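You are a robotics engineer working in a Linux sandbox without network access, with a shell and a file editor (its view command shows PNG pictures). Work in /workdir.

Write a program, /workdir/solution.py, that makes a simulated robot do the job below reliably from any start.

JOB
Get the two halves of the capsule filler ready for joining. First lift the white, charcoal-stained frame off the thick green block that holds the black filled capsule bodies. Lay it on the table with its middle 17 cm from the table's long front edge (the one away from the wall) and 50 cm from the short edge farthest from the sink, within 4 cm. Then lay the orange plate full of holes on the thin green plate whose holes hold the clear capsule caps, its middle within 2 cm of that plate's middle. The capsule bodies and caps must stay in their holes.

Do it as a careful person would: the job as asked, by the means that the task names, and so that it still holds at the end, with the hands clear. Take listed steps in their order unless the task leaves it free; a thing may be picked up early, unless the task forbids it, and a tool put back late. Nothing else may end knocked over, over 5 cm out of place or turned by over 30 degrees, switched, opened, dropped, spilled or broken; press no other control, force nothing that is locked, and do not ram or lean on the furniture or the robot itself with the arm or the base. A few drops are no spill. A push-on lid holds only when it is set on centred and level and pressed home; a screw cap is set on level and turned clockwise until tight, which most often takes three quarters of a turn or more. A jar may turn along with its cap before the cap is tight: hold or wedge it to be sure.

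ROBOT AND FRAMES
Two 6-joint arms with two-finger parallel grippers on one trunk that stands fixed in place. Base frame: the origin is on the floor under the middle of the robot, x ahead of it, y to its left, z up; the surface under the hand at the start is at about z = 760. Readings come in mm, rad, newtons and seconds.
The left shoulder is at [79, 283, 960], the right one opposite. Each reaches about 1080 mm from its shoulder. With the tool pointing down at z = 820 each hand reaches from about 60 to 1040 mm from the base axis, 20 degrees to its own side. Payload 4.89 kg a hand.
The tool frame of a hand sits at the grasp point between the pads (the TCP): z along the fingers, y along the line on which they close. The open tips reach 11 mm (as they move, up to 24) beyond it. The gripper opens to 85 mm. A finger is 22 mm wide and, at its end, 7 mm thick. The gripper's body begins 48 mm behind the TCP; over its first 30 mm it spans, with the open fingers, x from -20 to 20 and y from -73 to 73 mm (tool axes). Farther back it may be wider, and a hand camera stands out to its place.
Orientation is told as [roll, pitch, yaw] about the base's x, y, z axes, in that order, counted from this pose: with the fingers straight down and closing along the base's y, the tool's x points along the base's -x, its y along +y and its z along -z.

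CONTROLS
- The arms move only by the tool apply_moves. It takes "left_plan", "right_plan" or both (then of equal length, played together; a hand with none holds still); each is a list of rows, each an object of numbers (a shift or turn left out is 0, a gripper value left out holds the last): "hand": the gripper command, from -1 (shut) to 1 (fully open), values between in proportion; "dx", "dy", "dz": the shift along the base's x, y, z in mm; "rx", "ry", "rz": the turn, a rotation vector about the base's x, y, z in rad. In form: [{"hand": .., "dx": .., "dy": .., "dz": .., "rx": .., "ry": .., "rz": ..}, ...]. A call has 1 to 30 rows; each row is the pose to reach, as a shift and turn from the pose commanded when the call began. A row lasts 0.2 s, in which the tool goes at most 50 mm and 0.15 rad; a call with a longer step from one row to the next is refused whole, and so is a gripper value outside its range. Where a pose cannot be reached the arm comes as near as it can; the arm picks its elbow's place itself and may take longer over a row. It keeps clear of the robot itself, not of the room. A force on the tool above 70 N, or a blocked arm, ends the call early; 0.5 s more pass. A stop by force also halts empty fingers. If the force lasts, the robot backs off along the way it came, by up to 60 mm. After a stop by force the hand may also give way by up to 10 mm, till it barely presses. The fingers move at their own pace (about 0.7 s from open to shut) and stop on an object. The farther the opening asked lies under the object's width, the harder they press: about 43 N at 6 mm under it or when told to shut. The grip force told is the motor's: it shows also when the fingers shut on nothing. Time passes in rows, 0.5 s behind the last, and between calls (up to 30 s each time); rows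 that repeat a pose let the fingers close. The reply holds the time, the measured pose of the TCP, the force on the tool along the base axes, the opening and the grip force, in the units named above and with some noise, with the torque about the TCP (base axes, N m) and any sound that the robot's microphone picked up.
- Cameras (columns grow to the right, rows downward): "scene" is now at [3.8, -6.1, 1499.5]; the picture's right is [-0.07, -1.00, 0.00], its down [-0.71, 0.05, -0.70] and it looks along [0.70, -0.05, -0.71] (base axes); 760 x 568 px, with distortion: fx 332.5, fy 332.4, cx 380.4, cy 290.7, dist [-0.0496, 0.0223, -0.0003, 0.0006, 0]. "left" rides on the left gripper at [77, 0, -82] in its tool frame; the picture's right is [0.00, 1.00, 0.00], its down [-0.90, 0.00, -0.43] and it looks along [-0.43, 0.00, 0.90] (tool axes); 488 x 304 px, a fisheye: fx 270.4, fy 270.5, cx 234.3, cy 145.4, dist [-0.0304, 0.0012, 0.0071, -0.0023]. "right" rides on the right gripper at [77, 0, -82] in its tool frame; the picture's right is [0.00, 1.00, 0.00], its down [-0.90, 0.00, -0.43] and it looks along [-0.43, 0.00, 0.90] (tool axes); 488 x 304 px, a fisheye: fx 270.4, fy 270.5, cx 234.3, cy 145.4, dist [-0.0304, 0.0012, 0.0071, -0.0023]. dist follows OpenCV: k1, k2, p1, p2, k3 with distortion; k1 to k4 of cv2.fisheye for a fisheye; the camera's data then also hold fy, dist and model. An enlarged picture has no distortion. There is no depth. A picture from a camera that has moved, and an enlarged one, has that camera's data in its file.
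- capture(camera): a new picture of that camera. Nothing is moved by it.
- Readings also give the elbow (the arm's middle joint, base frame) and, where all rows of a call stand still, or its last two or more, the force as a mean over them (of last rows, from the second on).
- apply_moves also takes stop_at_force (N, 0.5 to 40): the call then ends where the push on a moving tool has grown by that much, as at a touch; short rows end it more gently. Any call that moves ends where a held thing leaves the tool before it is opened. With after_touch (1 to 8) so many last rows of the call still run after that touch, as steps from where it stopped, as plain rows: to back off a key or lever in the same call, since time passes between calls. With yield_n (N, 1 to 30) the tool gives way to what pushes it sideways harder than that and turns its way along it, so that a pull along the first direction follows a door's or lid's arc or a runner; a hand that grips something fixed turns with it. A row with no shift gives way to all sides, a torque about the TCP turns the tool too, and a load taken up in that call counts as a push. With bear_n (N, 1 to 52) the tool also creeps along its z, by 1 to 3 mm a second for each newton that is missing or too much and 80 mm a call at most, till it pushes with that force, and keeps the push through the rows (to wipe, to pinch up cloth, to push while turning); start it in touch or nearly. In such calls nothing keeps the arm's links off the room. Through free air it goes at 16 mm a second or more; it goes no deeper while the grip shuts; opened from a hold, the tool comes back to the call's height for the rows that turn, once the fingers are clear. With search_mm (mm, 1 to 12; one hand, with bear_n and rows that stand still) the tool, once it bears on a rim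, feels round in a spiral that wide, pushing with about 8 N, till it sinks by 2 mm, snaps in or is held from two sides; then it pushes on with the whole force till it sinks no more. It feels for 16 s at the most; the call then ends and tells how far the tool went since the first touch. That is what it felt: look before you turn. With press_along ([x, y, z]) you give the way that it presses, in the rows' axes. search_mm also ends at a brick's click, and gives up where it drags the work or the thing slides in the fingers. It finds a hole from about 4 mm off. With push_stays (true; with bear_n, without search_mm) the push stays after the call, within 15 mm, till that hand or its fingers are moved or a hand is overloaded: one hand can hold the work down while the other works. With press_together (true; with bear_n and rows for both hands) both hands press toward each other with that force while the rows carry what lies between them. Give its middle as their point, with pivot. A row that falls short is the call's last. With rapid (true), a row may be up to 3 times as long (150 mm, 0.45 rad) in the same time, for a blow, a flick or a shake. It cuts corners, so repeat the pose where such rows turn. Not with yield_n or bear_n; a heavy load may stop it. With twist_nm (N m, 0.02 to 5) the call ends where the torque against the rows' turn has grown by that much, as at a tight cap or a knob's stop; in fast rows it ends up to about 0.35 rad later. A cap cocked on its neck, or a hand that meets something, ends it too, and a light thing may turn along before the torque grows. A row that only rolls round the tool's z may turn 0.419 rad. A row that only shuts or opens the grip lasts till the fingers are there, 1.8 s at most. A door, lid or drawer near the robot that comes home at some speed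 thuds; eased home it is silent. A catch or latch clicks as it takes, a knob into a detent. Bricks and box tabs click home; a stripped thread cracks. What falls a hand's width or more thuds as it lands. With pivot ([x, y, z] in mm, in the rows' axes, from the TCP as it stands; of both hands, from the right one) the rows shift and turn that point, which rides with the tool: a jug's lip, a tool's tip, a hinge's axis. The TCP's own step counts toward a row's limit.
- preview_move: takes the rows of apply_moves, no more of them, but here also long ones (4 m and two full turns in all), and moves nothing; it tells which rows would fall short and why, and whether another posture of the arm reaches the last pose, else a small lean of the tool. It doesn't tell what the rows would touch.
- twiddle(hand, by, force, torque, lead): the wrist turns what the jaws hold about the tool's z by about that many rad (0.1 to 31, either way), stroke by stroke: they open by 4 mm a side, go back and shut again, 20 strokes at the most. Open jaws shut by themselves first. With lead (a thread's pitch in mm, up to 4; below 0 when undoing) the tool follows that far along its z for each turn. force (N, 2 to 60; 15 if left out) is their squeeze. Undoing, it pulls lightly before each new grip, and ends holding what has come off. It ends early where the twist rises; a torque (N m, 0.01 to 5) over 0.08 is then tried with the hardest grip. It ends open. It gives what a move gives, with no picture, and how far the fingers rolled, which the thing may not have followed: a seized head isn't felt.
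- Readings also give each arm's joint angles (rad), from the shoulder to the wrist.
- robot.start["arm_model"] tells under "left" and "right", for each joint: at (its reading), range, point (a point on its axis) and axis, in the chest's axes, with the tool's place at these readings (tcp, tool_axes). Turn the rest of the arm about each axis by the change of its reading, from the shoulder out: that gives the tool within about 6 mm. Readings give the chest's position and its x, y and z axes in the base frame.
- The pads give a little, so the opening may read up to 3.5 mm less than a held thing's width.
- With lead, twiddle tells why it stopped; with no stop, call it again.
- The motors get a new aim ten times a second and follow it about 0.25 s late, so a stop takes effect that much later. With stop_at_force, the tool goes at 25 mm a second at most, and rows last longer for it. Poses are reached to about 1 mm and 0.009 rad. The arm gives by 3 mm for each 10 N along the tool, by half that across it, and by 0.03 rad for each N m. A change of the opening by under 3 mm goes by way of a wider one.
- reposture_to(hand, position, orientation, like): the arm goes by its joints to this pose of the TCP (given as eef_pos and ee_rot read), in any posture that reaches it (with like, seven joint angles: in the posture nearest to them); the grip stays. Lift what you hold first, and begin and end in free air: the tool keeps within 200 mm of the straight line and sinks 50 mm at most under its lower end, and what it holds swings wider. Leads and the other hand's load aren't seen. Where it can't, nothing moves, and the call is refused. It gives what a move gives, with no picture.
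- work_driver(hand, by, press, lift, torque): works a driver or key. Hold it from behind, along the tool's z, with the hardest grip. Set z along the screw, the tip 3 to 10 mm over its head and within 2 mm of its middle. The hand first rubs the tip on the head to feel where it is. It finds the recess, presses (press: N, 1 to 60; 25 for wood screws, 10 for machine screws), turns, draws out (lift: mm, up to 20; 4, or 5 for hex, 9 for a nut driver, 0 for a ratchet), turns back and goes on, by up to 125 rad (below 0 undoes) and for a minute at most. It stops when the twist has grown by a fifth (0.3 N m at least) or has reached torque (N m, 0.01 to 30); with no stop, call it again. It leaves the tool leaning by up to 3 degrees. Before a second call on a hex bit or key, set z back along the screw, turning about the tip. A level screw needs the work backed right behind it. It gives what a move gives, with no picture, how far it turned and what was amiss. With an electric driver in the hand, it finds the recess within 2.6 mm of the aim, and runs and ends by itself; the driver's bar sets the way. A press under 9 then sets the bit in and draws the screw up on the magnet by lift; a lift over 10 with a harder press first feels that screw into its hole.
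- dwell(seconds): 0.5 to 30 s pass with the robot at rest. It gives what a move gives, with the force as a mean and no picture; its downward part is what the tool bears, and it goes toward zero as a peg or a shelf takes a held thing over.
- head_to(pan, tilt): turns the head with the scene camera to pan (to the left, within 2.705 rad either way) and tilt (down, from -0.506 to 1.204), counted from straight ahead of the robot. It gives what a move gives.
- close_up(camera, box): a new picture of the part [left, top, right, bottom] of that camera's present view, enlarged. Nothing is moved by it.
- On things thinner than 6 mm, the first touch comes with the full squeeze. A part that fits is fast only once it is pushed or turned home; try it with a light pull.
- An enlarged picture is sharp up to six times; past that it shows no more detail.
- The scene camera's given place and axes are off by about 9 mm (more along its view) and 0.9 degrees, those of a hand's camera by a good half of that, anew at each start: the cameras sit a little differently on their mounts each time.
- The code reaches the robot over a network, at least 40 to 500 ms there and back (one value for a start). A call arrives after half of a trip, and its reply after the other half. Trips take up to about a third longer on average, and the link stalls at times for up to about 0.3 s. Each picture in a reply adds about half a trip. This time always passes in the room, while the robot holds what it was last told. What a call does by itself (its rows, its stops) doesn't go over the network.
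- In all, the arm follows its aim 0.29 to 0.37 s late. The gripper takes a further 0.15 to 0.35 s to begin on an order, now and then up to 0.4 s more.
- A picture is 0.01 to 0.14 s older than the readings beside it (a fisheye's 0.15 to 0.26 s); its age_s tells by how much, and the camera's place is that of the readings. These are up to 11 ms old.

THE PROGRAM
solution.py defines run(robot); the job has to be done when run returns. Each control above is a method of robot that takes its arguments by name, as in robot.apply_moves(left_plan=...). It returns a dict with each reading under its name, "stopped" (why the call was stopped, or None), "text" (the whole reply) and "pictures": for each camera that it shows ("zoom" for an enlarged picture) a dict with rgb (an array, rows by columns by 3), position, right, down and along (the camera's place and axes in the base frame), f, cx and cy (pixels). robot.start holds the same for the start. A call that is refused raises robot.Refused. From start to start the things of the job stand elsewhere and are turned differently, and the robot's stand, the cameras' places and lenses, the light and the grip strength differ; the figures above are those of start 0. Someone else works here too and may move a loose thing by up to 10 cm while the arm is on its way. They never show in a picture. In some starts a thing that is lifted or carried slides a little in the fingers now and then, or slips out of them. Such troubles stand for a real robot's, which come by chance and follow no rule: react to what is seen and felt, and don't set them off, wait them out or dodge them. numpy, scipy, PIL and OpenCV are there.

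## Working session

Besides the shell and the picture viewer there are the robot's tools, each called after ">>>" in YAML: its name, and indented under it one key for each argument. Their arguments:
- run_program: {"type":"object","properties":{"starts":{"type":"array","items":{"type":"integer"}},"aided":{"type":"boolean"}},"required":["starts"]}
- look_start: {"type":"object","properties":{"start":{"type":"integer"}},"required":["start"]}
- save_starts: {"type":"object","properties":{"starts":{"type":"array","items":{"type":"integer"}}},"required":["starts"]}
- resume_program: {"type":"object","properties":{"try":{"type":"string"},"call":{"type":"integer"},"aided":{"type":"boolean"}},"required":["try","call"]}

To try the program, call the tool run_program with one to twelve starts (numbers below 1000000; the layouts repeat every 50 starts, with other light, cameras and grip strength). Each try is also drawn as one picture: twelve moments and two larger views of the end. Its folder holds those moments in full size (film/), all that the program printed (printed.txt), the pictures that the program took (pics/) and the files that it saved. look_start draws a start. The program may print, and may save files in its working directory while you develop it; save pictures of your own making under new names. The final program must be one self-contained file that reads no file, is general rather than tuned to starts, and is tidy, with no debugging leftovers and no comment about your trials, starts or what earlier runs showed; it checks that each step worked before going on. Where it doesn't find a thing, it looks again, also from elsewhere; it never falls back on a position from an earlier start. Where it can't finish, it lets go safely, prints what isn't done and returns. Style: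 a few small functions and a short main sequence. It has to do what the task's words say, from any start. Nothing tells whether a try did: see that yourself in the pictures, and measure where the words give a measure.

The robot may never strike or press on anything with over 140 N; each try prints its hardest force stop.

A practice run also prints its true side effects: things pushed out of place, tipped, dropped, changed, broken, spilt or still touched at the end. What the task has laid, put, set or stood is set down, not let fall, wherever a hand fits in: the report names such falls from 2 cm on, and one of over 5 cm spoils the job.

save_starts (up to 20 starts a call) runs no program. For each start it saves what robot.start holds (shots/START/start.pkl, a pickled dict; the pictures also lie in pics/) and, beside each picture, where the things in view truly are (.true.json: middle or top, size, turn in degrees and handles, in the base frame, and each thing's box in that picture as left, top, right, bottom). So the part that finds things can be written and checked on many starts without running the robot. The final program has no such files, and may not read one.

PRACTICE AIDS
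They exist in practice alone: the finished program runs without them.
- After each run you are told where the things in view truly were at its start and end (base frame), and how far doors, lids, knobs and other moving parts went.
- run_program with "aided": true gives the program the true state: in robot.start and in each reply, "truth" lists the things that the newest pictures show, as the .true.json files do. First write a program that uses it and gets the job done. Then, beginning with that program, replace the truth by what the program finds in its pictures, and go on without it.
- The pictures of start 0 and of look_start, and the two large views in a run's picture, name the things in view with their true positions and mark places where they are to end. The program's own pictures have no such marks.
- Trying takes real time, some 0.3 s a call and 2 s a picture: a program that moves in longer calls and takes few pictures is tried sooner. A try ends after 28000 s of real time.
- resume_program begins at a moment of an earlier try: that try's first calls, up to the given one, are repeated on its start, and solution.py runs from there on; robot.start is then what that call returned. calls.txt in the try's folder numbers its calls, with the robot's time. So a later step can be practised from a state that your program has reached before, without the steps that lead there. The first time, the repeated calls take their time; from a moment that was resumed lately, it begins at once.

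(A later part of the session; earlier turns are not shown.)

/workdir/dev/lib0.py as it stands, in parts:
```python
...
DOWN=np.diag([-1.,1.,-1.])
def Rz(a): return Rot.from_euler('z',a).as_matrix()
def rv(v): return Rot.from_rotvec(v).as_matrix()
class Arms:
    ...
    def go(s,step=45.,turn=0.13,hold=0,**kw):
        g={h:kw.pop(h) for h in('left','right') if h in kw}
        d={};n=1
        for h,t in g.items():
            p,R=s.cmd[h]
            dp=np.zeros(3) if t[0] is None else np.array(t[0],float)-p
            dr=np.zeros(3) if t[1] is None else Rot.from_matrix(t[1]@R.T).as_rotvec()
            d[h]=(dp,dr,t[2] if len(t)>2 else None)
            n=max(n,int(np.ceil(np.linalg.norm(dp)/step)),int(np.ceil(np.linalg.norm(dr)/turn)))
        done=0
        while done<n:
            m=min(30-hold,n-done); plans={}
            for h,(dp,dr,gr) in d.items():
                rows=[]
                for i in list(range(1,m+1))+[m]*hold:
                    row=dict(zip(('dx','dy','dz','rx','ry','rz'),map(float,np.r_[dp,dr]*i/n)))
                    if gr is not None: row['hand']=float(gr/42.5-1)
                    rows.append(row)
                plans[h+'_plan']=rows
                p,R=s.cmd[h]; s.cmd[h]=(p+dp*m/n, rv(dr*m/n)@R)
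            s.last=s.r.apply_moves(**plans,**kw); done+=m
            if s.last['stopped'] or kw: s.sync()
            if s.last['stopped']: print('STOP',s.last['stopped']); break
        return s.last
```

View /workdir/dev/a.png

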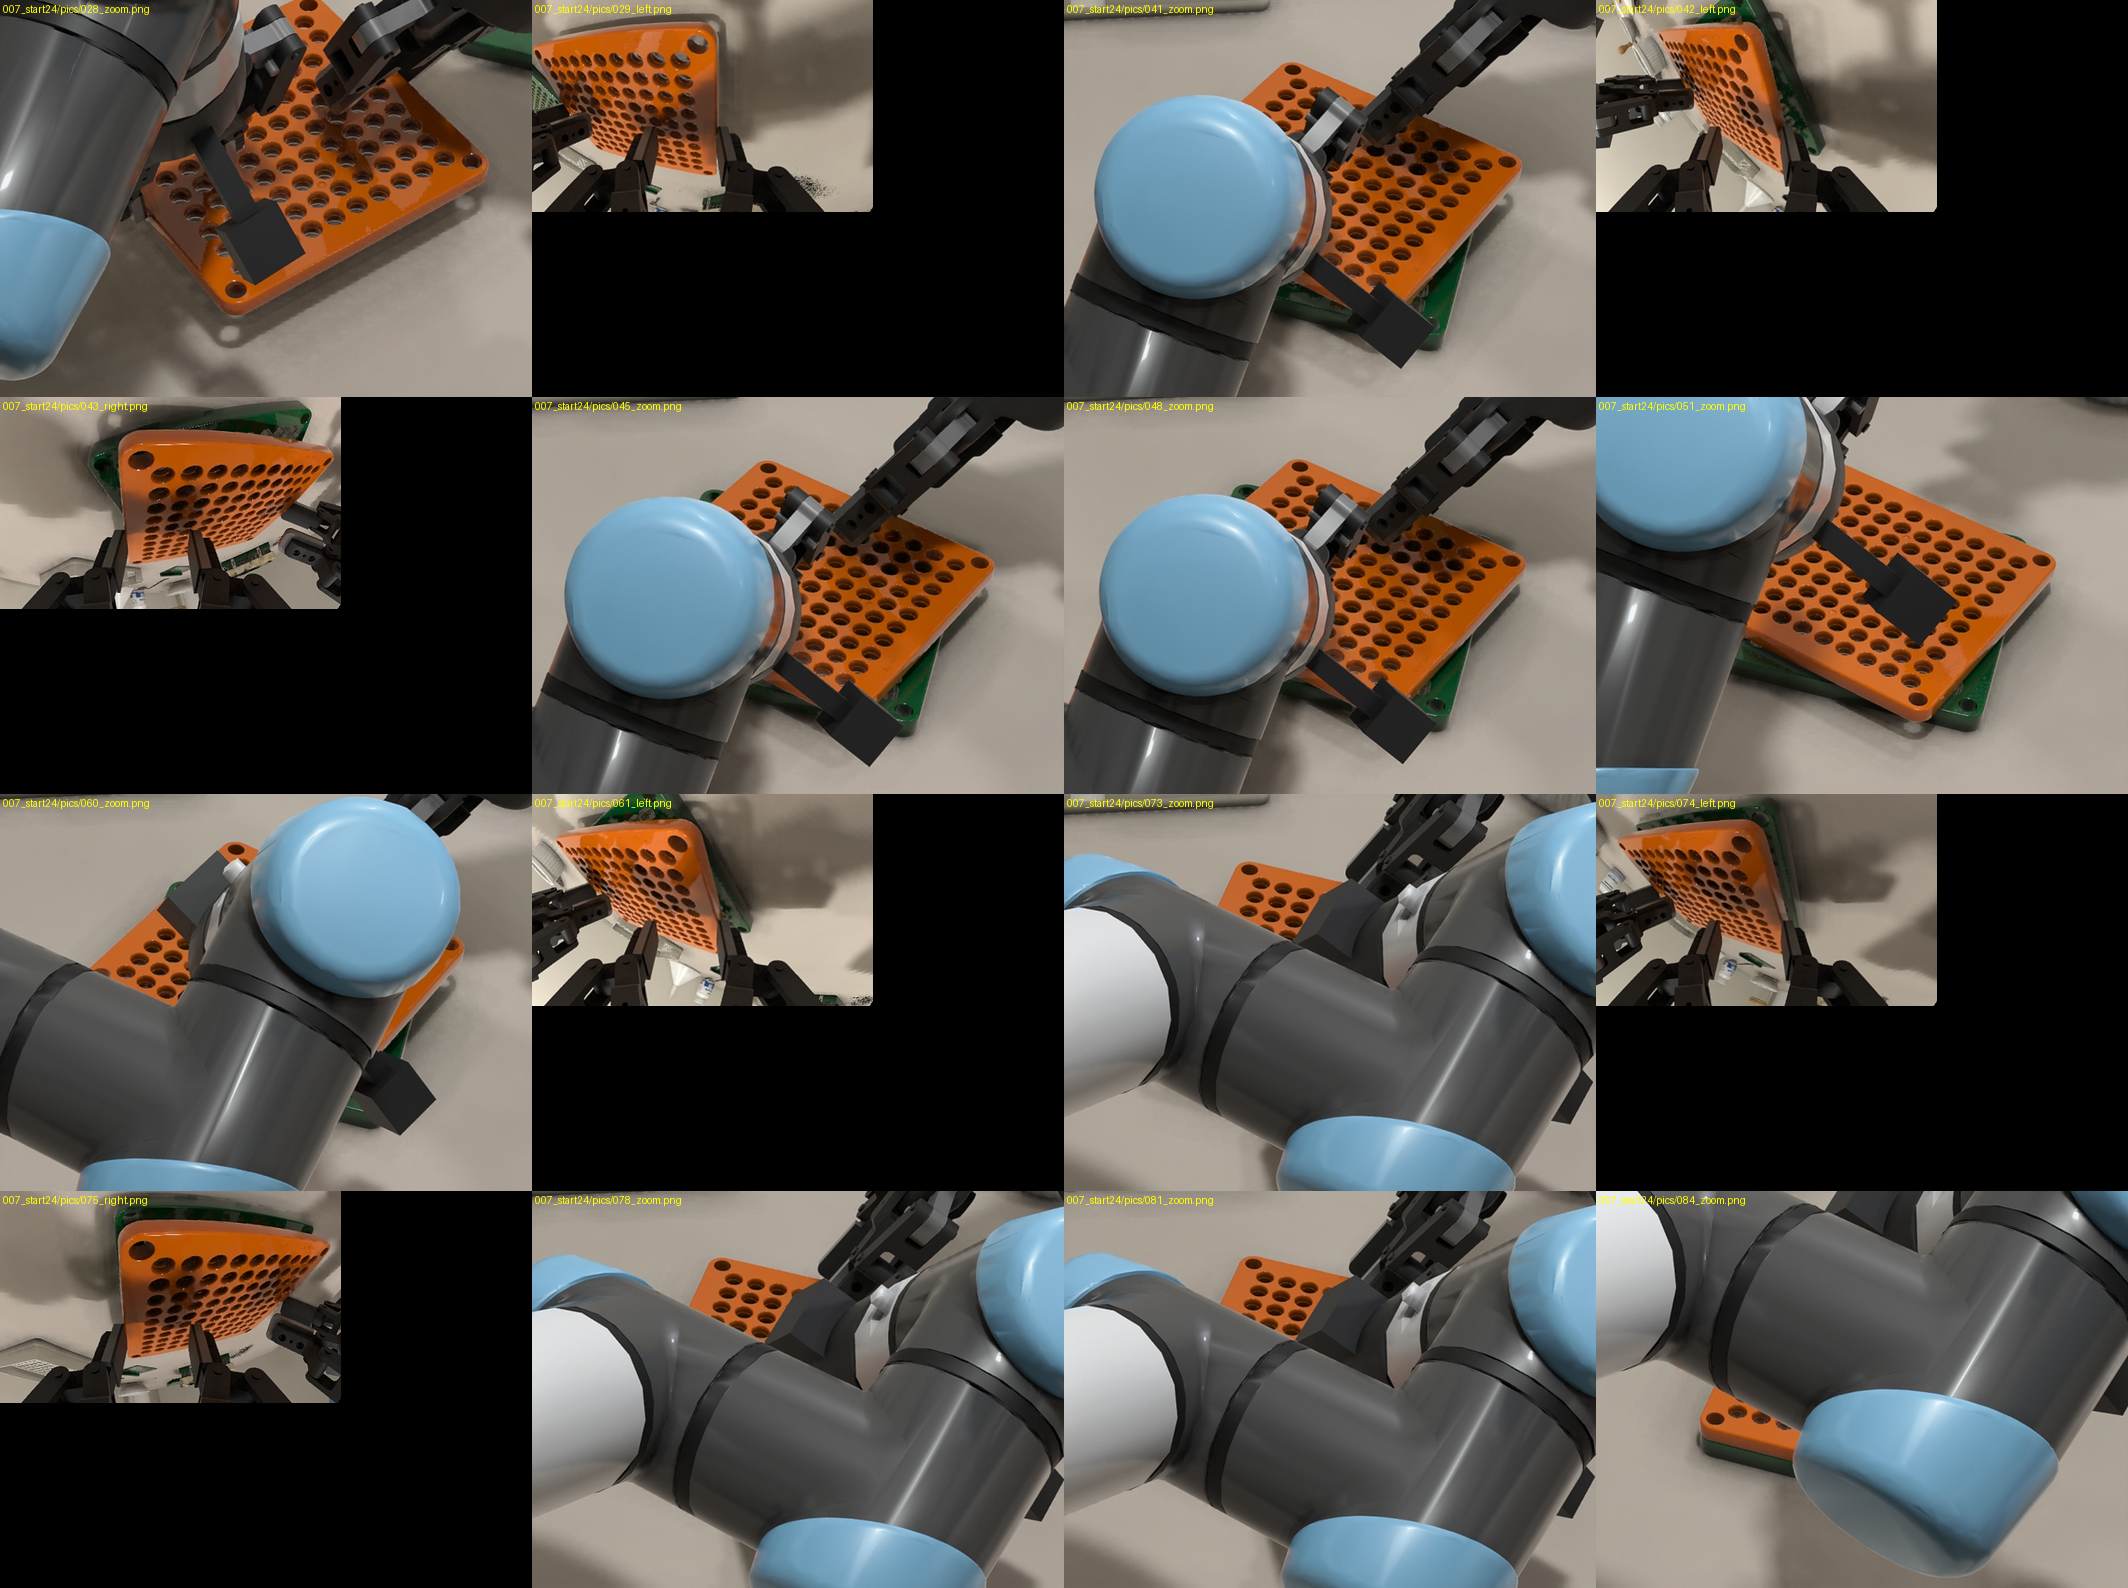

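```bash
cd /workdir; cat dev/lib0.py > solution.py; cat >> solution.py <<'E'
import cv2
LOG=[]
def tip(w): return 11+np.sqrt(57.5**2-(w/2-5.5)**2)-44
T={}
def keep(tag,r,cam):
    p=dict(list(r['pictures'].values())[0]); p['rgb']=cv2.imencode('.png',p['rgb'])[1]
    tr={t['name']:t for t in r['truth'] if 'capsule' not in t['name']}
    for n,t in tr.items():
        if n in T and 'centre' in t and np.linalg.norm(np.subtract(t['centre'],T[n]['centre']))>4: print(tag,r['t'],n,T[n]['centre'],'->',t['centre'],t.get('yaw'),t.get('tilt'))
    T.update(tr)
    LOG.append(dict(tag=tag,cam=cam,pic=p,truth=dict(T)))
    return p
def zoom(tag,robot,c,P,half=50):
    d=np.array(P)-c['position']
    u=c['cx']+c['f']*(d@c['right'])/(d@c['along']); v=c['cy']+c['f']*(d@c['down'])/(d@c['along'])
    return keep(tag,robot.close_up(camera='scene',box=[int(u-half),int(v-half*.75),int(u+half),int(v+half*.75)]),'scene')
def gaze(h,C,roll,d=280):
    s=1 if h=='left' else -1
    R=Rz(-s*0.95)@rv([0,-0.25,0])@DOWN
    ax=R@[-.43,0,.9]; R=rv(ax*roll)@R
    return C-ax*d-R@[77,0,-82],R,40
def run(robot):
    try: job(robot)
    finally: pickle.dump(LOG,open('log.pkl','wb'))
def job(robot):
    A=Arms(robot)
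    T.update({t['name']:t for t in robot.start['truth'] if 'capsule' not in t['name']})
    park=dict(left=([400,600,1000],DOWN,40),right=([400,-600,1000],DOWN,40))
    A.go(**park)
    r=robot.head_to(pan=0,tilt=0.8); print(list(r['pictures']))
    c=keep('scene',robot.capture(camera='scene'),'scene')
    zoom('over',robot,c,[760,0,760],220)
    cen=lambda n:np.array(T[n].get('centre',T[n].get('top')))
    for n in('powder guard frame','middle plate','capping plate face'): zoom(n,robot,c,cen(n),56)
    for roll in(-.6,.6):
        O=cen('middle plate')
        r=A.go(left=gaze('left',O,roll),right=gaze('right',O,-roll))
        for l in r['text'].split('\n'):
            if not l.startswith(('left_','right_','t:','chest','head','left joints','right joints')): print('   >',l)
        zoom('cal',robot,c,O,56)
        for h in('left','right'): keep('cal',robot.capture(camera=h),h)
    N='powder guard frame'
    for i in range(2):
        F=cen(N);R=Rz(np.radians((T[N]['yaw']+45)%90-45))
        g=F*[1,1,0]+R@[0,72,801+tip(16)];R=R@DOWN
        A.go(left=(g+[0,0,70-i*30],R,44),right=park['right'])
        zoom('hover',robot,c,F,56)
    keep('hover',robot.capture(camera='left'),'left')
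    A.go(left=(g,R),stop_at_force=5)
    A.go(left=(None,None,0),hold=2)
    A.go(left=(g+[0,0,24],R),step=5,hold=1)
    zoom('lift',robot,c,F,56)
    r=A.go(left=(g+[-260,0,24],R),step=25,hold=1);print('w',r['left_gripper_width'])
    zoom('carry',robot,c,F-[260,0,0],62);keep('carry',robot.capture(camera='left'),'left')
    A.go(left=(g+[-260,0,-36],R),stop_at_force=4)
    A.go(left=(None,None,44),hold=2)
    A.go(left=(g+[-260,0,100],R))
    A.go(**park)
    zoom('over2',robot,c,[760,0,760],220)
    zoom('laid',robot,c,cen(N),62)
E
sed -i "s/print('STOP',s.last\['stopped'\])/print('STOP',s.last['stopped'][:90])/" solution.py; cp solution.py dev/collect.py
```

```text
(no output)
```

>>> run_program:
  starts: [1,2,3,6,8,10,12,15,20,29]
  aided: true

```text
start 1: the program crashed; ended at 29 s after 24 calls; force stops 0; side effects: powder guard is still touched; picture: runs/008_start1/film.png
truly, at the start (base frame, mm): powder guard frame middle [860.0, 250.0, 802.0], turned -90.0 degrees; work table top [880.0, -50.0, 760.0], turned -90.0 degrees; middle plate middle [831.0, 13.0, 764.0], turned 94.0 degrees; capping plate face top [671.0, -347.0, 772.0], turned -122.0 degrees; sprung hole plate middle [860.0, 250.0, 793.0], slid to -0.0 (shut 0.0, open 14.0); body plate middle [860.0, 250.0, 784.0], turned -90.0 degrees; capping plate middle [671.0, -347.0, 766.0], turned -122.0 degrees; pin tamper middle [965.0, 495.0, 779.0], turned -114.0 degrees
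truly, at the end (base frame, mm): powder guard frame middle [865.0, 250.0, 827.0], turned -90.0 degrees; work table top [880.0, -50.0, 760.0], turned -90.0 degrees; middle plate middle [831.0, 13.0, 764.0], turned 94.0 degrees; capping plate face top [671.0, -347.0, 772.0], turned -122.0 degrees; filled capsule body middle [867.0, 307.0, 785.0], turned 125.0 degrees; filled capsule body middle [854.0, 307.0, 785.0], turned -27.0 degrees; filled capsule body middle [880.0, 307.0, 785.0], turned 54.0 degrees; filled capsule body middle [841.0, 307.0, 785.0], turned -108.0 degrees; filled capsule body middle [866.0, 294.0, 785.0], turned 87.0 degrees; filled capsule body middle [854.0, 294.0, 785.0], turned 60.0 degrees; filled capsule body middle [879.0, 294.0, 785.0], turned 159.0 degrees; filled capsule body middle [892.0, 307.0, 785.0], turned 109.0 degrees; filled capsule body middle [840.0, 294.0, 785.0], turned -83.0 degrees; filled capsule body middle [827.0, 307.0, 785.0], turned -40.0 degrees; filled capsule body middle [892.0, 294.0, 785.0], turned 55.0 degrees; filled capsule body middle [867.0, 281.0, 785.0], turned 152.0 degrees
truly, parts that move: sprung hole plate slides from 0 (shut) to 14 (open) mm: -0 at the start, -0 to -0 on the way, -0 at the end
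[]
Traceback (most recent call last):
  File "solution.py", line 59, in run
    try: job(robot)
         ~~~^^^^^^^
  File "solution.py", line 88, in job
    zoom('lift',robot,c,F,56)
    ~~~~^^^^^^^^^^^^^^^^^^^^^
  File "solution.py", line 52, in zoom
    return keep(tag,robot.close_up(camera='scene',box=[int(u-half),int(v-half*.75),int(u+half),int(v+half*.75)]),'scene')
  File "solution.py", line 45, in keep
    if n in T and 'centre' in t and np.linalg.norm(np.subtract(t['centre'],T[n]['centre']))>4: print(tag,r['t'],n,T[n]['centre'],'->',t['centre'],t.get('yaw'),t.get('tilt'))
                                                                                                         ~^^^^^
KeyError: 't'

start 2: the program crashed; ended at 33 s after 24 calls; force stops 0; side effects: powder guard is still touched; picture: runs/008_start2/film.png
truly, at the start (base frame, mm): powder guard frame middle [910.0, 250.0, 802.0], turned -90.0 degrees; work table top [930.0, -50.0, 760.0], turned -90.0 degrees; middle plate middle [683.0, 16.0, 764.0], turned 87.0 degrees; capping plate face top [925.0, -312.0, 772.0], turned -75.0 degrees; sprung hole plate middle [910.0, 250.0, 793.0], slid to -0.0 (shut 0.0, open 14.0); body plate middle [910.0, 250.0, 784.0], turned -90.0 degrees
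truly, at the end (base frame, mm): powder guard frame middle [912.0, 250.0, 827.0], turned -90.0 degrees; work table top [930.0, -50.0, 760.0], turned -90.0 degrees; middle plate middle [683.0, 16.0, 764.0], turned 87.0 degrees; capping plate face top [925.0, -312.0, 772.0], turned -75.0 degrees; filled capsule body middle [917.0, 308.0, 785.0], turned 125.0 degrees; filled capsule body middle [904.0, 308.0, 785.0], turned -27.0 degrees; filled capsule body middle [930.0, 308.0, 785.0], turned 54.0 degrees; filled capsule body middle [891.0, 308.0, 785.0], turned -108.0 degrees; filled capsule body middle [917.0, 295.0, 785.0], turned 87.0 degrees; filled capsule body middle [904.0, 295.0, 785.0], turned 60.0 degrees; filled capsule body middle [930.0, 295.0, 785.0], turned 159.0 degrees; filled capsule body middle [891.0, 295.0, 785.0], turned -83.0 degrees; filled capsule body middle [943.0, 308.0, 785.0], turned 109.0 degrees; filled capsule body middle [878.0, 308.0, 785.0], turned -40.0 degrees; filled capsule body middle [917.0, 282.0, 785.0], turned 152.0 degrees; filled capsule body middle [904.0, 282.0, 785.0], turned -3.0 degrees
truly, parts that move: sprung hole plate slides from 0 (shut) to 14 (open) mm: -0 at the start, -0 to -0 on the way, -0 at the end
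[]
Traceback (most recent call last):
  File "solution.py", line 59, in run
    try: job(robot)
         ~~~^^^^^^^
  File "solution.py", line 88, in job
    zoom('lift',robot,c,F,56)
    ~~~~^^^^^^^^^^^^^^^^^^^^^
  File "solution.py", line 52, in zoom
    return keep(tag,robot.close_up(camera='scene',box=[int(u-half),int(v-half*.75),int(u+half),int(v+half*.75)]),'scene')
  File "solution.py", line 45, in keep
    if n in T and 'centre' in t and np.linalg.norm(np.subtract(t['centre'],T[n]['centre']))>4: print(tag,r['t'],n,T[n]['centre'],'->',t['centre'],t.get('yaw'),t.get('tilt'))
                                                                                                         ~^^^^^
KeyError: 't'

start 3: the program crashed; ended at 25 s after 24 calls; force stops 0; side effects: powder guard is still touched; picture: runs/008_start3/film.png
truly, at the start (base frame, mm): powder guard frame middle [860.0, 200.0, 802.0], turned -90.0 degrees; work table top [880.0, -100.0, 760.0], turned -90.0 degrees; middle plate middle [724.0, -31.0, 764.0], turned -3.0 degrees; capping plate face top [710.0, -227.0, 772.0], turned -168.0 degrees; capping plate middle [710.0, -227.0, 766.0], turned -168.0 degrees; sprung hole plate middle [860.0, 200.0, 793.0], slid to -0.0 (shut 0.0, open 14.0); body plate middle [860.0, 200.0, 784.0], turned -90.0 degrees
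truly, at the end (base frame, mm): powder guard frame middle [864.0, 200.0, 827.0], turned -90.0 degrees; work table top [880.0, -100.0, 760.0], turned -90.0 degrees; middle plate middle [724.0, -31.0, 764.0], turned -3.0 degrees; capping plate face top [710.0, -227.0, 772.0], turned -168.0 degrees; filled capsule body middle [867.0, 258.0, 785.0], turned 125.0 degrees; filled capsule body middle [854.0, 258.0, 785.0], turned -27.0 degrees; filled capsule body middle [880.0, 258.0, 785.0], turned 54.0 degrees; filled capsule body middle [841.0, 258.0, 785.0], turned -108.0 degrees; filled capsule body middle [867.0, 245.0, 785.0], turned 87.0 degrees; filled capsule body middle [854.0, 245.0, 785.0], turned 60.0 degrees; filled capsule body middle [880.0, 245.0, 785.0], turned 159.0 degrees; filled capsule body middle [893.0, 258.0, 785.0], turned 109.0 degrees; filled capsule body middle [841.0, 245.0, 785.0], turned -83.0 degrees; filled capsule body middle [828.0, 258.0, 785.0], turned -40.0 degrees; filled capsule body middle [867.0, 232.0, 785.0], turned 152.0 degrees; filled capsule body middle [854.0, 232.0, 785.0], turned -3.0 degrees
truly, parts that move: sprung hole plate slides from 0 (shut) to 14 (open) mm: -0 at the start, -0 to -0 on the way, -0 at the end
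[]
Traceback (most recent call last):
  File "solution.py", line 59, in run
    try: job(robot)
         ~~~^^^^^^^
  File "solution.py", line 88, in job
    zoom('lift',robot,c,F,56)
    ~~~~^^^^^^^^^^^^^^^^^^^^^
  File "solution.py", line 52, in zoom
    return keep(tag,robot.close_up(camera='scene',box=[int(u-half),int(v-half*.75),int(u+half),int(v+half*.75)]),'scene')
  File "solution.py", line 45, in keep
    if n in T and 'centre' in t and np.linalg.norm(np.subtract(t['centre'],T[n]['centre']))>4: print(tag,r['t'],n,T[n]['centre'],'->',t['centre'],t.get('yaw'),t.get('tilt'))
                                                                                                         ~^^^^^
KeyError: 't'

start 6: the program crashed; ended at 31 s after 24 calls; force stops 0; side effects: powder guard is still touched; picture: runs/008_start6/film.png
truly, at the start (base frame, mm): powder guard frame middle [860.0, 200.0, 802.0], turned -90.0 degrees; work table top [880.0, -100.0, 760.0], turned -90.0 degrees; middle plate middle [866.0, -4.0, 764.0], turned -7.0 degrees; capping plate face top [810.0, -383.0, 772.0], turned 113.0 degrees; capping plate middle [810.0, -383.0, 766.0], turned 113.0 degrees; sprung hole plate middle [860.0, 200.0, 793.0], slid to -0.0 (shut 0.0, open 14.0); body plate middle [860.0, 200.0, 784.0], turned -90.0 degrees
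truly, at the end (base frame, mm): powder guard frame middle [860.0, 199.0, 824.0], turned -90.0 degrees; work table top [880.0, -100.0, 760.0], turned -90.0 degrees; middle plate middle [866.0, -4.0, 764.0], turned -7.0 degrees; capping plate face top [810.0, -383.0, 772.0], turned 113.0 degrees; filled capsule body middle [853.0, 259.0, 785.0], turned -26.0 degrees; filled capsule body middle [866.0, 259.0, 785.0], turned 126.0 degrees; filled capsule body middle [841.0, 259.0, 785.0], turned -107.0 degrees; filled capsule body middle [880.0, 259.0, 785.0], turned 54.0 degrees; filled capsule body middle [854.0, 246.0, 785.0], turned 61.0 degrees; filled capsule body middle [867.0, 246.0, 785.0], turned 87.0 degrees; filled capsule body middle [841.0, 246.0, 785.0], turned -83.0 degrees; filled capsule body middle [880.0, 246.0, 785.0], turned 159.0 degrees; filled capsule body middle [827.0, 259.0, 785.0], turned -40.0 degrees; filled capsule body middle [893.0, 259.0, 785.0], turned 110.0 degrees; filled capsule body middle [854.0, 233.0, 785.0], turned -3.0 degrees; filled capsule body middle [867.0, 233.0, 785.0], turned 152.0 degrees
truly, parts that move: sprung hole plate slides from 0 (shut) to 14 (open) mm: -0 at the start, -0 to -0 on the way, -0 at the end
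[]
Traceback (most recent call last):
  File "solution.py", line 59, in run
    try: job(robot)
         ~~~^^^^^^^
  File "solution.py", line 88, in job
    zoom('lift',robot,c,F,56)
    ~~~~^^^^^^^^^^^^^^^^^^^^^
  File "solution.py", line 52, in zoom
    return keep(tag,robot.close_up(camera='scene',box=[int(u-half),int(v-half*.75),int(u+half),int(v+half*.75)]),'scene')
  File "solution.py", line 45, in keep
    if n in T and 'centre' in t and np.linalg.norm(np.subtract(t['centre'],T[n]['centre']))>4: print(tag,r['t'],n,T[n]['centre'],'->',t['centre'],t.get('yaw'),t.get('tilt'))
                                                                                                         ~^^^^^
KeyError: 't'

start 8: the program crashed; ended at 24 s after 24 calls; force stops 0; side effects: none; picture: runs/008_start8/film.png
truly, at the start (base frame, mm): powder guard frame middle [910.0, 250.0, 802.0], turned -90.0 degrees; work table top [930.0, -50.0, 760.0], turned -90.0 degrees; middle plate middle [955.0, -105.0, 764.0], turned -165.0 degrees; capping plate face top [677.0, -102.0, 772.0], turned 67.0 degrees; capping plate middle [677.0, -102.0, 766.0], turned 67.0 degrees
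truly, at the end (base frame, mm): powder guard frame middle [911.0, 262.0, 802.0], turned -90.0 degrees; work table top [930.0, -50.0, 760.0], turned -90.0 degrees; middle plate middle [955.0, -105.0, 764.0], turned -165.0 degrees; capping plate face top [677.0, -102.0, 772.0], turned 67.0 degrees; filled capsule body middle [904.0, 321.0, 785.0], turned -26.0 degrees; filled capsule body middle [891.0, 321.0, 785.0], turned -107.0 degrees; filled capsule body middle [917.0, 321.0, 785.0], turned 125.0 degrees; filled capsule body middle [878.0, 321.0, 785.0], turned -39.0 degrees; filled capsule body middle [904.0, 308.0, 785.0], turned 61.0 degrees; filled capsule body middle [891.0, 308.0, 785.0], turned -83.0 degrees; filled capsule body middle [917.0, 308.0, 785.0], turned 87.0 degrees; filled capsule body middle [878.0, 308.0, 785.0], turned -133.0 degrees; filled capsule body middle [930.0, 321.0, 785.0], turned 54.0 degrees; filled capsule body middle [865.0, 321.0, 785.0], turned 116.0 degrees; filled capsule body middle [904.0, 295.0, 785.0], turned -3.0 degrees; filled capsule body middle [891.0, 295.0, 785.0], turned 4.0 degrees
truly, parts that move: sprung hole plate slides from 0 (shut) to 14 (open) mm: -0 at the start, -0 to -0 on the way, -0 at the end
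[]
   > left hand out of reach, approached as far as the arm can: row 19 (row 19: joint 3 at its end (1 is at the shoulder); short by 24.0 mm and 0.017 rad)
STOP stopped in row 1 (left hand): the force on the tool changed by as much as was asked; the c
STOP stopped in row 3 (left hand): the held thing left the tool; the commanded pose is now the 
Traceback (most recent call last):
  File "solution.py", line 59, in run
    try: job(robot)
         ~~~^^^^^^^
  File "solution.py", line 88, in job
    zoom('lift',robot,c,F,56)
    ~~~~^^^^^^^^^^^^^^^^^^^^^
  File "solution.py", line 52, in zoom
    return keep(tag,robot.close_up(camera='scene',box=[int(u-half),int(v-half*.75),int(u+half),int(v+half*.75)]),'scene')
  File "solution.py", line 45, in keep
    if n in T and 'centre' in t and np.linalg.norm(np.subtract(t['centre'],T[n]['centre']))>4: print(tag,r['t'],n,T[n]['centre'],'->',t['centre'],t.get('yaw'),t.get('tilt'))
                                                                                                         ~^^^^^
KeyError: 't'

start 10: the program ran to its end; ended at 43 s after 33 calls; force stops 0; side effects: none; picture: runs/008_start10/film.png
truly, at the start (base frame, mm): powder guard frame middle [860.0, 200.0, 802.0], turned -90.0 degrees; work table top [880.0, -100.0, 760.0], turned -90.0 degrees; middle plate middle [646.0, -50.0, 764.0], turned -104.0 degrees; capping plate face top [703.0, -401.0, 772.0], turned -34.0 degrees; capping plate middle [703.0, -401.0, 766.0], turned -34.0 degrees
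truly, at the end (base frame, mm): powder guard frame middle [860.0, 200.0, 802.0], turned -90.0 degrees; work table top [880.0, -100.0, 760.0], turned -90.0 degrees; middle plate middle [646.0, -50.0, 764.0], turned -104.0 degrees; capping plate face top [703.0, -401.0, 772.0], turned -34.0 degrees; capping plate middle [703.0, -401.0, 766.0], turned -34.0 degrees
truly, parts that move: sprung hole plate slides from 0 (shut) to 14 (open) mm: -0 at the start, -0 to -0 on the way, -0 at the end
[]
STOP stopped in row 6 (left hand): the held thing left the tool; the commanded pose is now the 
w 0.0

start 12: the program crashed; ended at 23 s after 24 calls; force stops 0; side effects: powder guard is still touched; picture: runs/008_start12/film.png
truly, at the start (base frame, mm): powder guard frame middle [860.0, 300.0, 802.0], turned -90.0 degrees; work table top [880.0, 0.0, 760.0], turned -90.0 degrees; middle plate middle [673.0, 32.0, 764.0], turned -92.0 degrees; capping plate face top [889.0, -124.0, 772.0], turned 147.0 degrees; capping plate middle [889.0, -124.0, 766.0], turned 147.0 degrees; sprung hole plate middle [860.0, 300.0, 793.0], slid to -0.0 (shut 0.0, open 14.0); body plate middle [860.0, 300.0, 784.0], turned -90.0 degrees
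truly, at the end (base frame, mm): powder guard frame middle [860.0, 298.0, 821.0], turned -90.0 degrees; work table top [880.0, 0.0, 760.0], turned -90.0 degrees; middle plate middle [673.0, 32.0, 764.0], turned -92.0 degrees; capping plate face top [889.0, -124.0, 772.0], turned 147.0 degrees; filled capsule body middle [854.0, 359.0, 785.0], turned -27.0 degrees; filled capsule body middle [867.0, 359.0, 785.0], turned 125.0 degrees; filled capsule body middle [841.0, 360.0, 785.0], turned -108.0 degrees; filled capsule body middle [880.0, 360.0, 785.0], turned 53.0 degrees; filled capsule body middle [854.0, 347.0, 785.0], turned 60.0 degrees; filled capsule body middle [867.0, 347.0, 785.0], turned 87.0 degrees; filled capsule body middle [841.0, 347.0, 785.0], turned -83.0 degrees; filled capsule body middle [880.0, 347.0, 785.0], turned 159.0 degrees; filled capsule body middle [828.0, 360.0, 785.0], turned -40.0 degrees; filled capsule body middle [893.0, 360.0, 785.0], turned 109.0 degrees; filled capsule body middle [867.0, 334.0, 785.0], turned 152.0 degrees; filled capsule body middle [853.0, 333.0, 785.0], turned -3.0 degrees
truly, parts that move: sprung hole plate slides from 0 (shut) to 14 (open) mm: -0 at the start, -0 to -0 on the way, -0 at the end; pill box's Monday lid turns from 0 (shut) to 125 (open) degrees: -0 at the start, -0 to -0 on the way, -0 at the end
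[]
Traceback (most recent call last):
  File "solution.py", line 59, in run
    try: job(robot)
         ~~~^^^^^^^
  File "solution.py", line 88, in job
    zoom('lift',robot,c,F,56)
    ~~~~^^^^^^^^^^^^^^^^^^^^^
  File "solution.py", line 52, in zoom
    return keep(tag,robot.close_up(camera='scene',box=[int(u-half),int(v-half*.75),int(u+half),int(v+half*.75)]),'scene')
  File "solution.py", line 45, in keep
    if n in T and 'centre' in t and np.linalg.norm(np.subtract(t['centre'],T[n]['centre']))>4: print(tag,r['t'],n,T[n]['centre'],'->',t['centre'],t.get('yaw'),t.get('tilt'))
                                                                                                         ~^^^^^
KeyError: 't'

start 15: the program crashed; ended at 28 s after 24 calls; force stops 0; side effects: powder guard is still touched; picture: runs/008_start15/film.png
truly, at the start (base frame, mm): powder guard frame middle [910.0, 250.0, 802.0], turned -90.0 degrees; work table top [930.0, -50.0, 760.0], turned -90.0 degrees; middle plate middle [725.0, 51.0, 764.0], turned 75.0 degrees; capping plate face top [928.0, -298.0, 772.0], turned -32.0 degrees; sprung hole plate middle [910.0, 250.0, 793.0], slid to -0.0 (shut 0.0, open 14.0); body plate middle [910.0, 250.0, 784.0], turned -90.0 degrees; capping plate middle [928.0, -298.0, 766.0], turned -32.0 degrees
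truly, at the end (base frame, mm): powder guard frame middle [911.0, 249.0, 828.0], turned -90.0 degrees; work table top [930.0, -50.0, 760.0], turned -90.0 degrees; middle plate middle [725.0, 51.0, 764.0], turned 75.0 degrees; capping plate face top [928.0, -298.0, 772.0], turned -32.0 degrees; filled capsule body middle [904.0, 309.0, 785.0], turned -27.0 degrees; filled capsule body middle [917.0, 308.0, 785.0], turned 125.0 degrees; filled capsule body middle [930.0, 308.0, 785.0], turned 54.0 degrees; filled capsule body middle [891.0, 308.0, 785.0], turned -108.0 degrees; filled capsule body middle [917.0, 295.0, 785.0], turned 87.0 degrees; filled capsule body middle [904.0, 295.0, 785.0], turned 60.0 degrees; filled capsule body middle [891.0, 296.0, 785.0], turned -83.0 degrees; filled capsule body middle [930.0, 295.0, 785.0], turned 159.0 degrees; filled capsule body middle [878.0, 308.0, 785.0], turned -40.0 degrees; filled capsule body middle [943.0, 308.0, 785.0], turned 109.0 degrees; filled capsule body middle [904.0, 282.0, 785.0], turned -3.0 degrees; filled capsule body middle [917.0, 282.0, 785.0], turned 152.0 degrees
truly, parts that move: sprung hole plate slides from 0 (shut) to 14 (open) mm: -0 at the start, -0 to -0 on the way, -0 at the end
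[]
Traceback (most recent call last):
  File "solution.py", line 59, in run
    try: job(robot)
         ~~~^^^^^^^
  File "solution.py", line 88, in job
    zoom('lift',robot,c,F,56)
    ~~~~^^^^^^^^^^^^^^^^^^^^^
  File "solution.py", line 52, in zoom
    return keep(tag,robot.close_up(camera='scene',box=[int(u-half),int(v-half*.75),int(u+half),int(v+half*.75)]),'scene')
  File "solution.py", line 45, in keep
    if n in T and 'centre' in t and np.linalg.norm(np.subtract(t['centre'],T[n]['centre']))>4: print(tag,r['t'],n,T[n]['centre'],'->',t['centre'],t.get('yaw'),t.get('tilt'))
                                                                                                         ~^^^^^
KeyError: 't'

start 20: the program crashed; ended at 27 s after 24 calls; force stops 0; side effects: powder guard is still touched; picture: runs/008_start20/film.png
truly, at the start (base frame, mm): powder guard frame middle [860.0, 200.0, 802.0], turned -90.0 degrees; work table top [880.0, -100.0, 760.0], turned -90.0 degrees; middle plate middle [584.0, -71.0, 764.0], turned -137.0 degrees; capping plate face top [903.0, -366.0, 772.0], turned 117.0 degrees; capping plate middle [903.0, -366.0, 766.0], turned 117.0 degrees; sprung hole plate middle [860.0, 200.0, 793.0], slid to -0.0 (shut 0.0, open 14.0)
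truly, at the end (base frame, mm): powder guard frame middle [860.0, 200.0, 825.0], turned -90.0 degrees; work table top [880.0, -100.0, 760.0], turned -90.0 degrees; middle plate middle [584.0, -71.0, 764.0], turned -137.0 degrees; capping plate face top [903.0, -366.0, 772.0], turned 117.0 degrees; filled capsule body middle [854.0, 258.0, 785.0], turned -27.0 degrees; filled capsule body middle [867.0, 258.0, 785.0], turned 125.0 degrees; filled capsule body middle [841.0, 258.0, 785.0], turned -108.0 degrees; filled capsule body middle [880.0, 258.0, 785.0], turned 54.0 degrees; filled capsule body middle [854.0, 245.0, 785.0], turned 60.0 degrees; filled capsule body middle [867.0, 245.0, 785.0], turned 87.0 degrees; filled capsule body middle [841.0, 245.0, 785.0], turned -83.0 degrees; filled capsule body middle [880.0, 245.0, 785.0], turned 159.0 degrees; filled capsule body middle [828.0, 258.0, 785.0], turned -40.0 degrees; filled capsule body middle [893.0, 258.0, 785.0], turned 109.0 degrees; filled capsule body middle [854.0, 232.0, 785.0], turned -3.0 degrees; filled capsule body middle [867.0, 232.0, 785.0], turned 152.0 degrees
truly, parts that move: sprung hole plate slides from 0 (shut) to 14 (open) mm: -0 at the start, -0 to -0 on the way, -0 at the end
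[]
Traceback (most recent call last):
  File "solution.py", line 59, in run
    try: job(robot)
         ~~~^^^^^^^
  File "solution.py", line 88, in job
    zoom('lift',robot,c,F,56)
    ~~~~^^^^^^^^^^^^^^^^^^^^^
  File "solution.py", line 52, in zoom
    return keep(tag,robot.close_up(camera='scene',box=[int(u-half),int(v-half*.75),int(u+half),int(v+half*.75)]),'scene')
  File "solution.py", line 45, in keep
    if n in T and 'centre' in t and np.linalg.norm(np.subtract(t['centre'],T[n]['centre']))>4: print(tag,r['t'],n,T[n]['centre'],'->',t['centre'],t.get('yaw'),t.get('tilt'))
                                                                                                         ~^^^^^
KeyError: 't'

start 29: the program crashed; ended at 31 s after 24 calls; force stops 0; side effects: powder guard is still touched; picture: runs/008_start29/film.png
truly, at the start (base frame, mm): powder guard frame middle [810.0, 250.0, 802.0], turned -90.0 degrees; work table top [830.0, -50.0, 760.0], turned -90.0 degrees; middle plate middle [706.0, 47.0, 764.0], turned 128.0 degrees; capping plate face top [852.0, -218.0, 772.0], turned -22.0 degrees; sprung hole plate middle [810.0, 250.0, 793.0], slid to -0.0 (shut 0.0, open 14.0); body plate middle [810.0, 250.0, 784.0], turned -90.0 degrees; pin tamper middle [915.0, 495.0, 779.0], turned -114.0 degrees; dusting brush middle [800.0, 665.0, 765.0], turned -10.0 degrees
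truly, at the end (base frame, mm): powder guard frame middle [807.0, 249.0, 824.0], turned -90.0 degrees; work table top [830.0, -50.0, 760.0], turned -90.0 degrees; middle plate middle [706.0, 47.0, 764.0], turned 128.0 degrees; capping plate face top [852.0, -218.0, 772.0], turned -22.0 degrees; filled capsule body middle [804.0, 308.0, 785.0], turned -27.0 degrees; filled capsule body middle [817.0, 308.0, 785.0], turned 125.0 degrees; filled capsule body middle [791.0, 308.0, 785.0], turned -108.0 degrees; filled capsule body middle [830.0, 308.0, 785.0], turned 54.0 degrees; filled capsule body middle [804.0, 295.0, 785.0], turned 60.0 degrees; filled capsule body middle [817.0, 295.0, 785.0], turned 87.0 degrees; filled capsule body middle [791.0, 295.0, 785.0], turned -83.0 degrees; filled capsule body middle [778.0, 308.0, 785.0], turned -40.0 degrees; filled capsule body middle [830.0, 295.0, 785.0], turned 159.0 degrees; filled capsule body middle [843.0, 308.0, 785.0], turned 109.0 degrees; filled capsule body middle [804.0, 282.0, 785.0], turned -3.0 degrees; filled capsule body middle [778.0, 295.0, 785.0], turned -133.0 degrees
truly, parts that move: sprung hole plate slides from 0 (shut) to 14 (open) mm: -0 at the start, -0 to -0 on the way, -0 at the end; kitchen scale tare button slides from 0 (shut) to 2 (open) mm: -0 at the start, -0 to -0 on the way, -0 at the end; pill box's Monday lid turns from 0 (shut) to 125 (open) degrees: -0 at the start, -0 to -0 on the way, -0 at the end; pill box's Tuesday lid turns from 0 (shut) to 125 (open) degrees: -0 at the start, -0 to -0 on the way, -0 at the end
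[]
Traceback (most recent call last):
  File "solution.py", line 59, in run
    try: job(robot)
         ~~~^^^^^^^
  File "solution.py", line 88, in job
    zoom('lift',robot,c,F,56)
    ~~~~^^^^^^^^^^^^^^^^^^^^^
  File "solution.py", line 52, in zoom
    return keep(tag,robot.close_up(camera='scene',box=[int(u-half),int(v-half*.75),int(u+half),int(v+half*.75)]),'scene')
  File "solution.py", line 45, in keep
    if n in T and 'centre' in t and np.linalg.norm(np.subtract(t['centre'],T[n]['centre']))>4: print(tag,r['t'],n,T[n]['centre'],'->',t['centre'],t.get('yaw'),t.get('tilt'))
                                                                                                         ~^^^^^
KeyError: 't'
```

```bash
cd /workdir; cat > dev/logs.py <<'E'
import pickle,cv2,glob,numpy as np
def load(d):
    L=pickle.load(open(d+'/log.pkl','rb'))
    for e in L: e['pic']['rgb']=cv2.imdecode(e['pic']['rgb'],1)
    return L
def mont(ims,cols,w,out,labels=None):
    h=int(w*max(i.shape[0]/i.shape[1] for i in ims))
    M=np.zeros((h*((len(ims)+cols-1)//cols),w*cols,3),np.uint8)
    for k,i in enumerate(ims):
        if i.ndim==2: i=np.dstack([i]*3)
        i=cv2.resize(np.clip(i,0,255).astype(np.uint8),(w,int(w*i.shape[0]/i.shape[1])),interpolation=cv2.INTER_AREA)
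        if labels: cv2.putText(i,str(labels[k]),(3,14),0,.5,(255,255,0))
        M[h*(k//cols):h*(k//cols)+i.shape[0],w*(k%cols):w*(k%cols+1)]=i
    cv2.imwrite(out,M[...,::-1])
E
cd dev; python3 -c "
from logs import *
ims=[]
for s in (8,10):
    L=load(f'../runs/008_start{s}')
    for e in L: print(s,e['tag'],e['cam'],e['truth']['powder guard frame']['centre']) if e['tag'] in('hover','lift') else 0
    ims+=[e['pic']['rgb'] for e in L if e['tag']=='hover'][1:]
    ims.append(cv2.imread(sorted(glob.glob(f'../runs/008_start{s}/pics/*zoom.png'))[8])[...,::-1])
mont(ims,3,560,'a.png')
"; cat ../runs/008_start8/calls.txt | tail -9;cat ../runs/008_start10/calls.txt | sed -n 16,24p
```

```text
8 hover scene [910.0, 250.0, 802.0]
8 hover scene [910.0, 250.0, 802.0]
8 hover left [910.0, 250.0, 802.0]
10 hover scene [860.0, 200.0, 802.0]
10 hover scene [860.0, 200.0, 802.0]
10 hover left [860.0, 200.0, 802.0]
10 lift scene [860.0, 200.0, 802.0]
16 17.4 s apply_moves
17 17.4 s close_up
18 18.4 s apply_moves
19 18.5 s close_up
20 18.7 s capture
21 21.2 s apply_moves
22 23.1 s apply_moves
23 24.3 s apply_moves
24 24.4 s close_up
16 18.8 s apply_moves
17 19.1 s close_up
18 20.5 s apply_moves
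19 20.7 s close_up
20 21.1 s capture
21 23.8 s apply_moves
22 25.9 s apply_moves
23 28.1 s apply_moves
24 28.3 s close_up
```

View /workdir/dev/a.png

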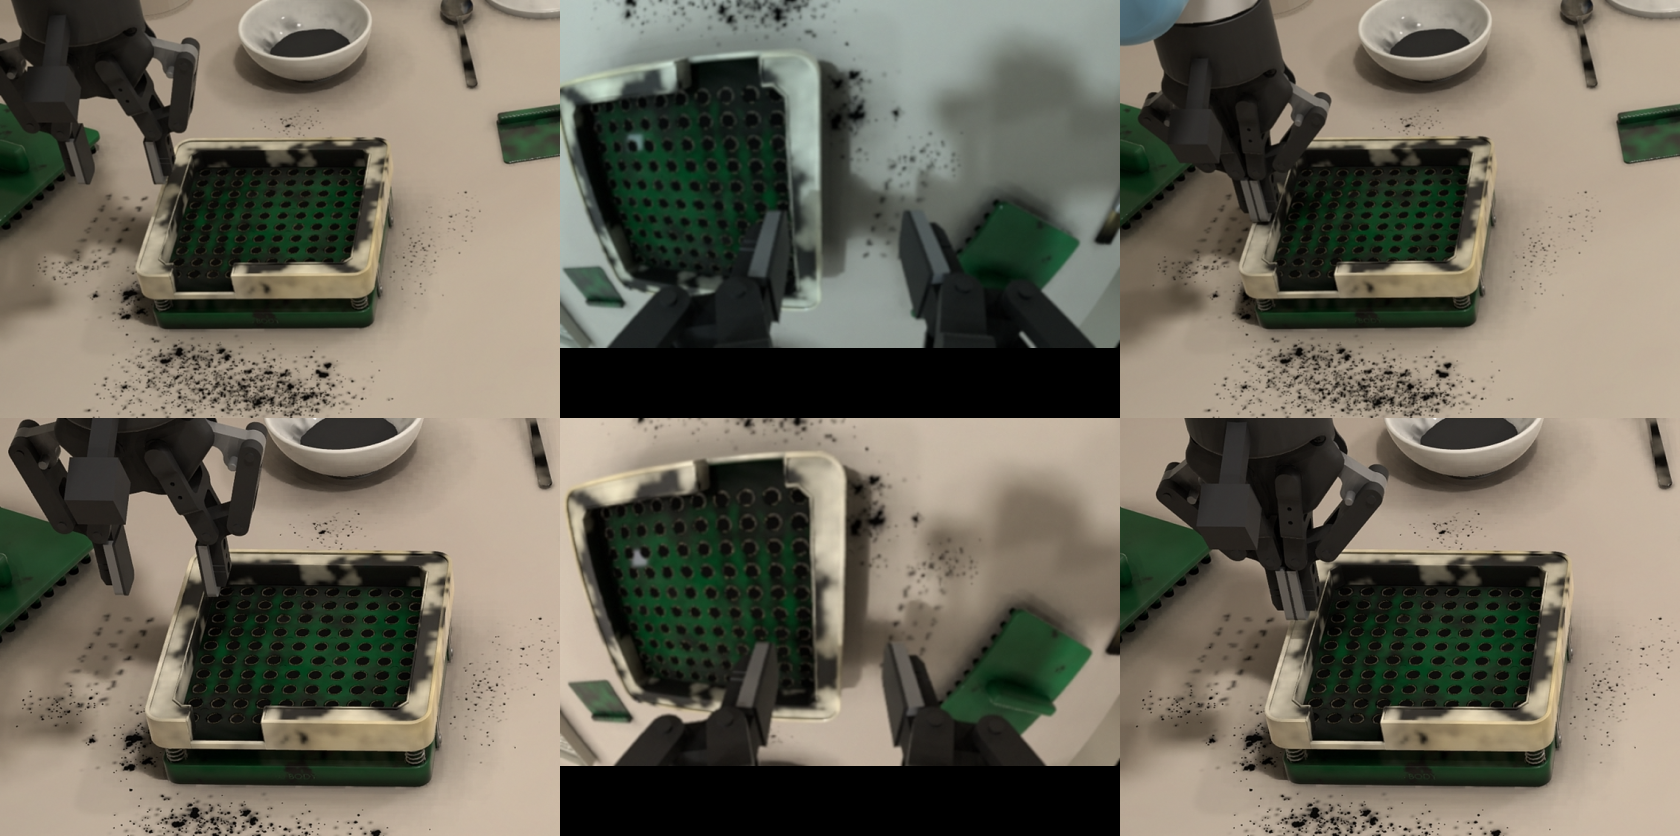

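```bash
cd /workdir/dev; cat > p0.py <<'E'
from logs import *
from scipy.spatial.transform import Rotation
def pose(at=(0,0,0),yaw=0.,pitch=0.,roll=0.):
    T=np.eye(4);T[:3,:3]=Rotation.from_euler('ZYX',[yaw,pitch,roll]).as_matrix();T[:3,3]=at;return T
def apply(T,P): return np.asarray(P,float)@T[:3,:3].T+T[:3,3]
def project(c,P):
    q=(P-c['position'])@np.column_stack([c['right'],c['down'],c['along']])
    z=np.maximum(q[...,2],1e-3);x=q[...,0]/z;y=q[...,1]/z;r2=x*x+y*y
    if c.get('model')=='fisheye':
        r=np.sqrt(r2)+1e-9;t=np.arctan(r);k=t*np.polyval([*c['dist'][::-1],1],t*t)/r
    elif 'dist' in c: k=1+c['dist'][0]*r2+c['dist'][1]*r2*r2
    else: k=1
    return np.stack([c['cx']+c['f']*k*x,c['cy']+c.get('fy',c['f'])*k*y],-1)
def flat(c,T,half,mm):
    hx,hy=np.broadcast_to(half,2)
    x,y=np.meshgrid(np.arange(-hx,hx+mm/2,mm),np.arange(-hy,hy+mm/2,mm))
    uv=project(c,apply(T,np.dstack([x,y,0*x]))).astype(np.float32)
    return cv2.remap(c['rgb'],uv,None,cv2.INTER_LINEAR)
def tpose(t,z): 
    c=t.get('centre',t.get('top'));return pose((c[0],c[1],z),np.radians(t['yaw']))
if __name__=='__main__':
    ims=[];tab=[]
    for d in sorted(glob.glob('../runs/008_*')):
        L=load(d)
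        tab.append(np.rot90(flat(L[0]['pic'],pose((850,150,760)),(650,850),3))[:,::-1])
        if len(ims)>=24: continue
        for e in L[2:9]:
            n,z={'powder guard frame':('powder guard frame',812),'capping plate face':('capping plate face',772)}.get(e['tag'],('middle plate',769))
            if e is not L[8]: ims.append(flat(e['pic'],tpose(e['truth'][n],z),110,.5))
    mont(ims,6,330,'a.png');mont(tab,4,480,'b.png')
E
python3 p0.py
```

```text
(no output)
```

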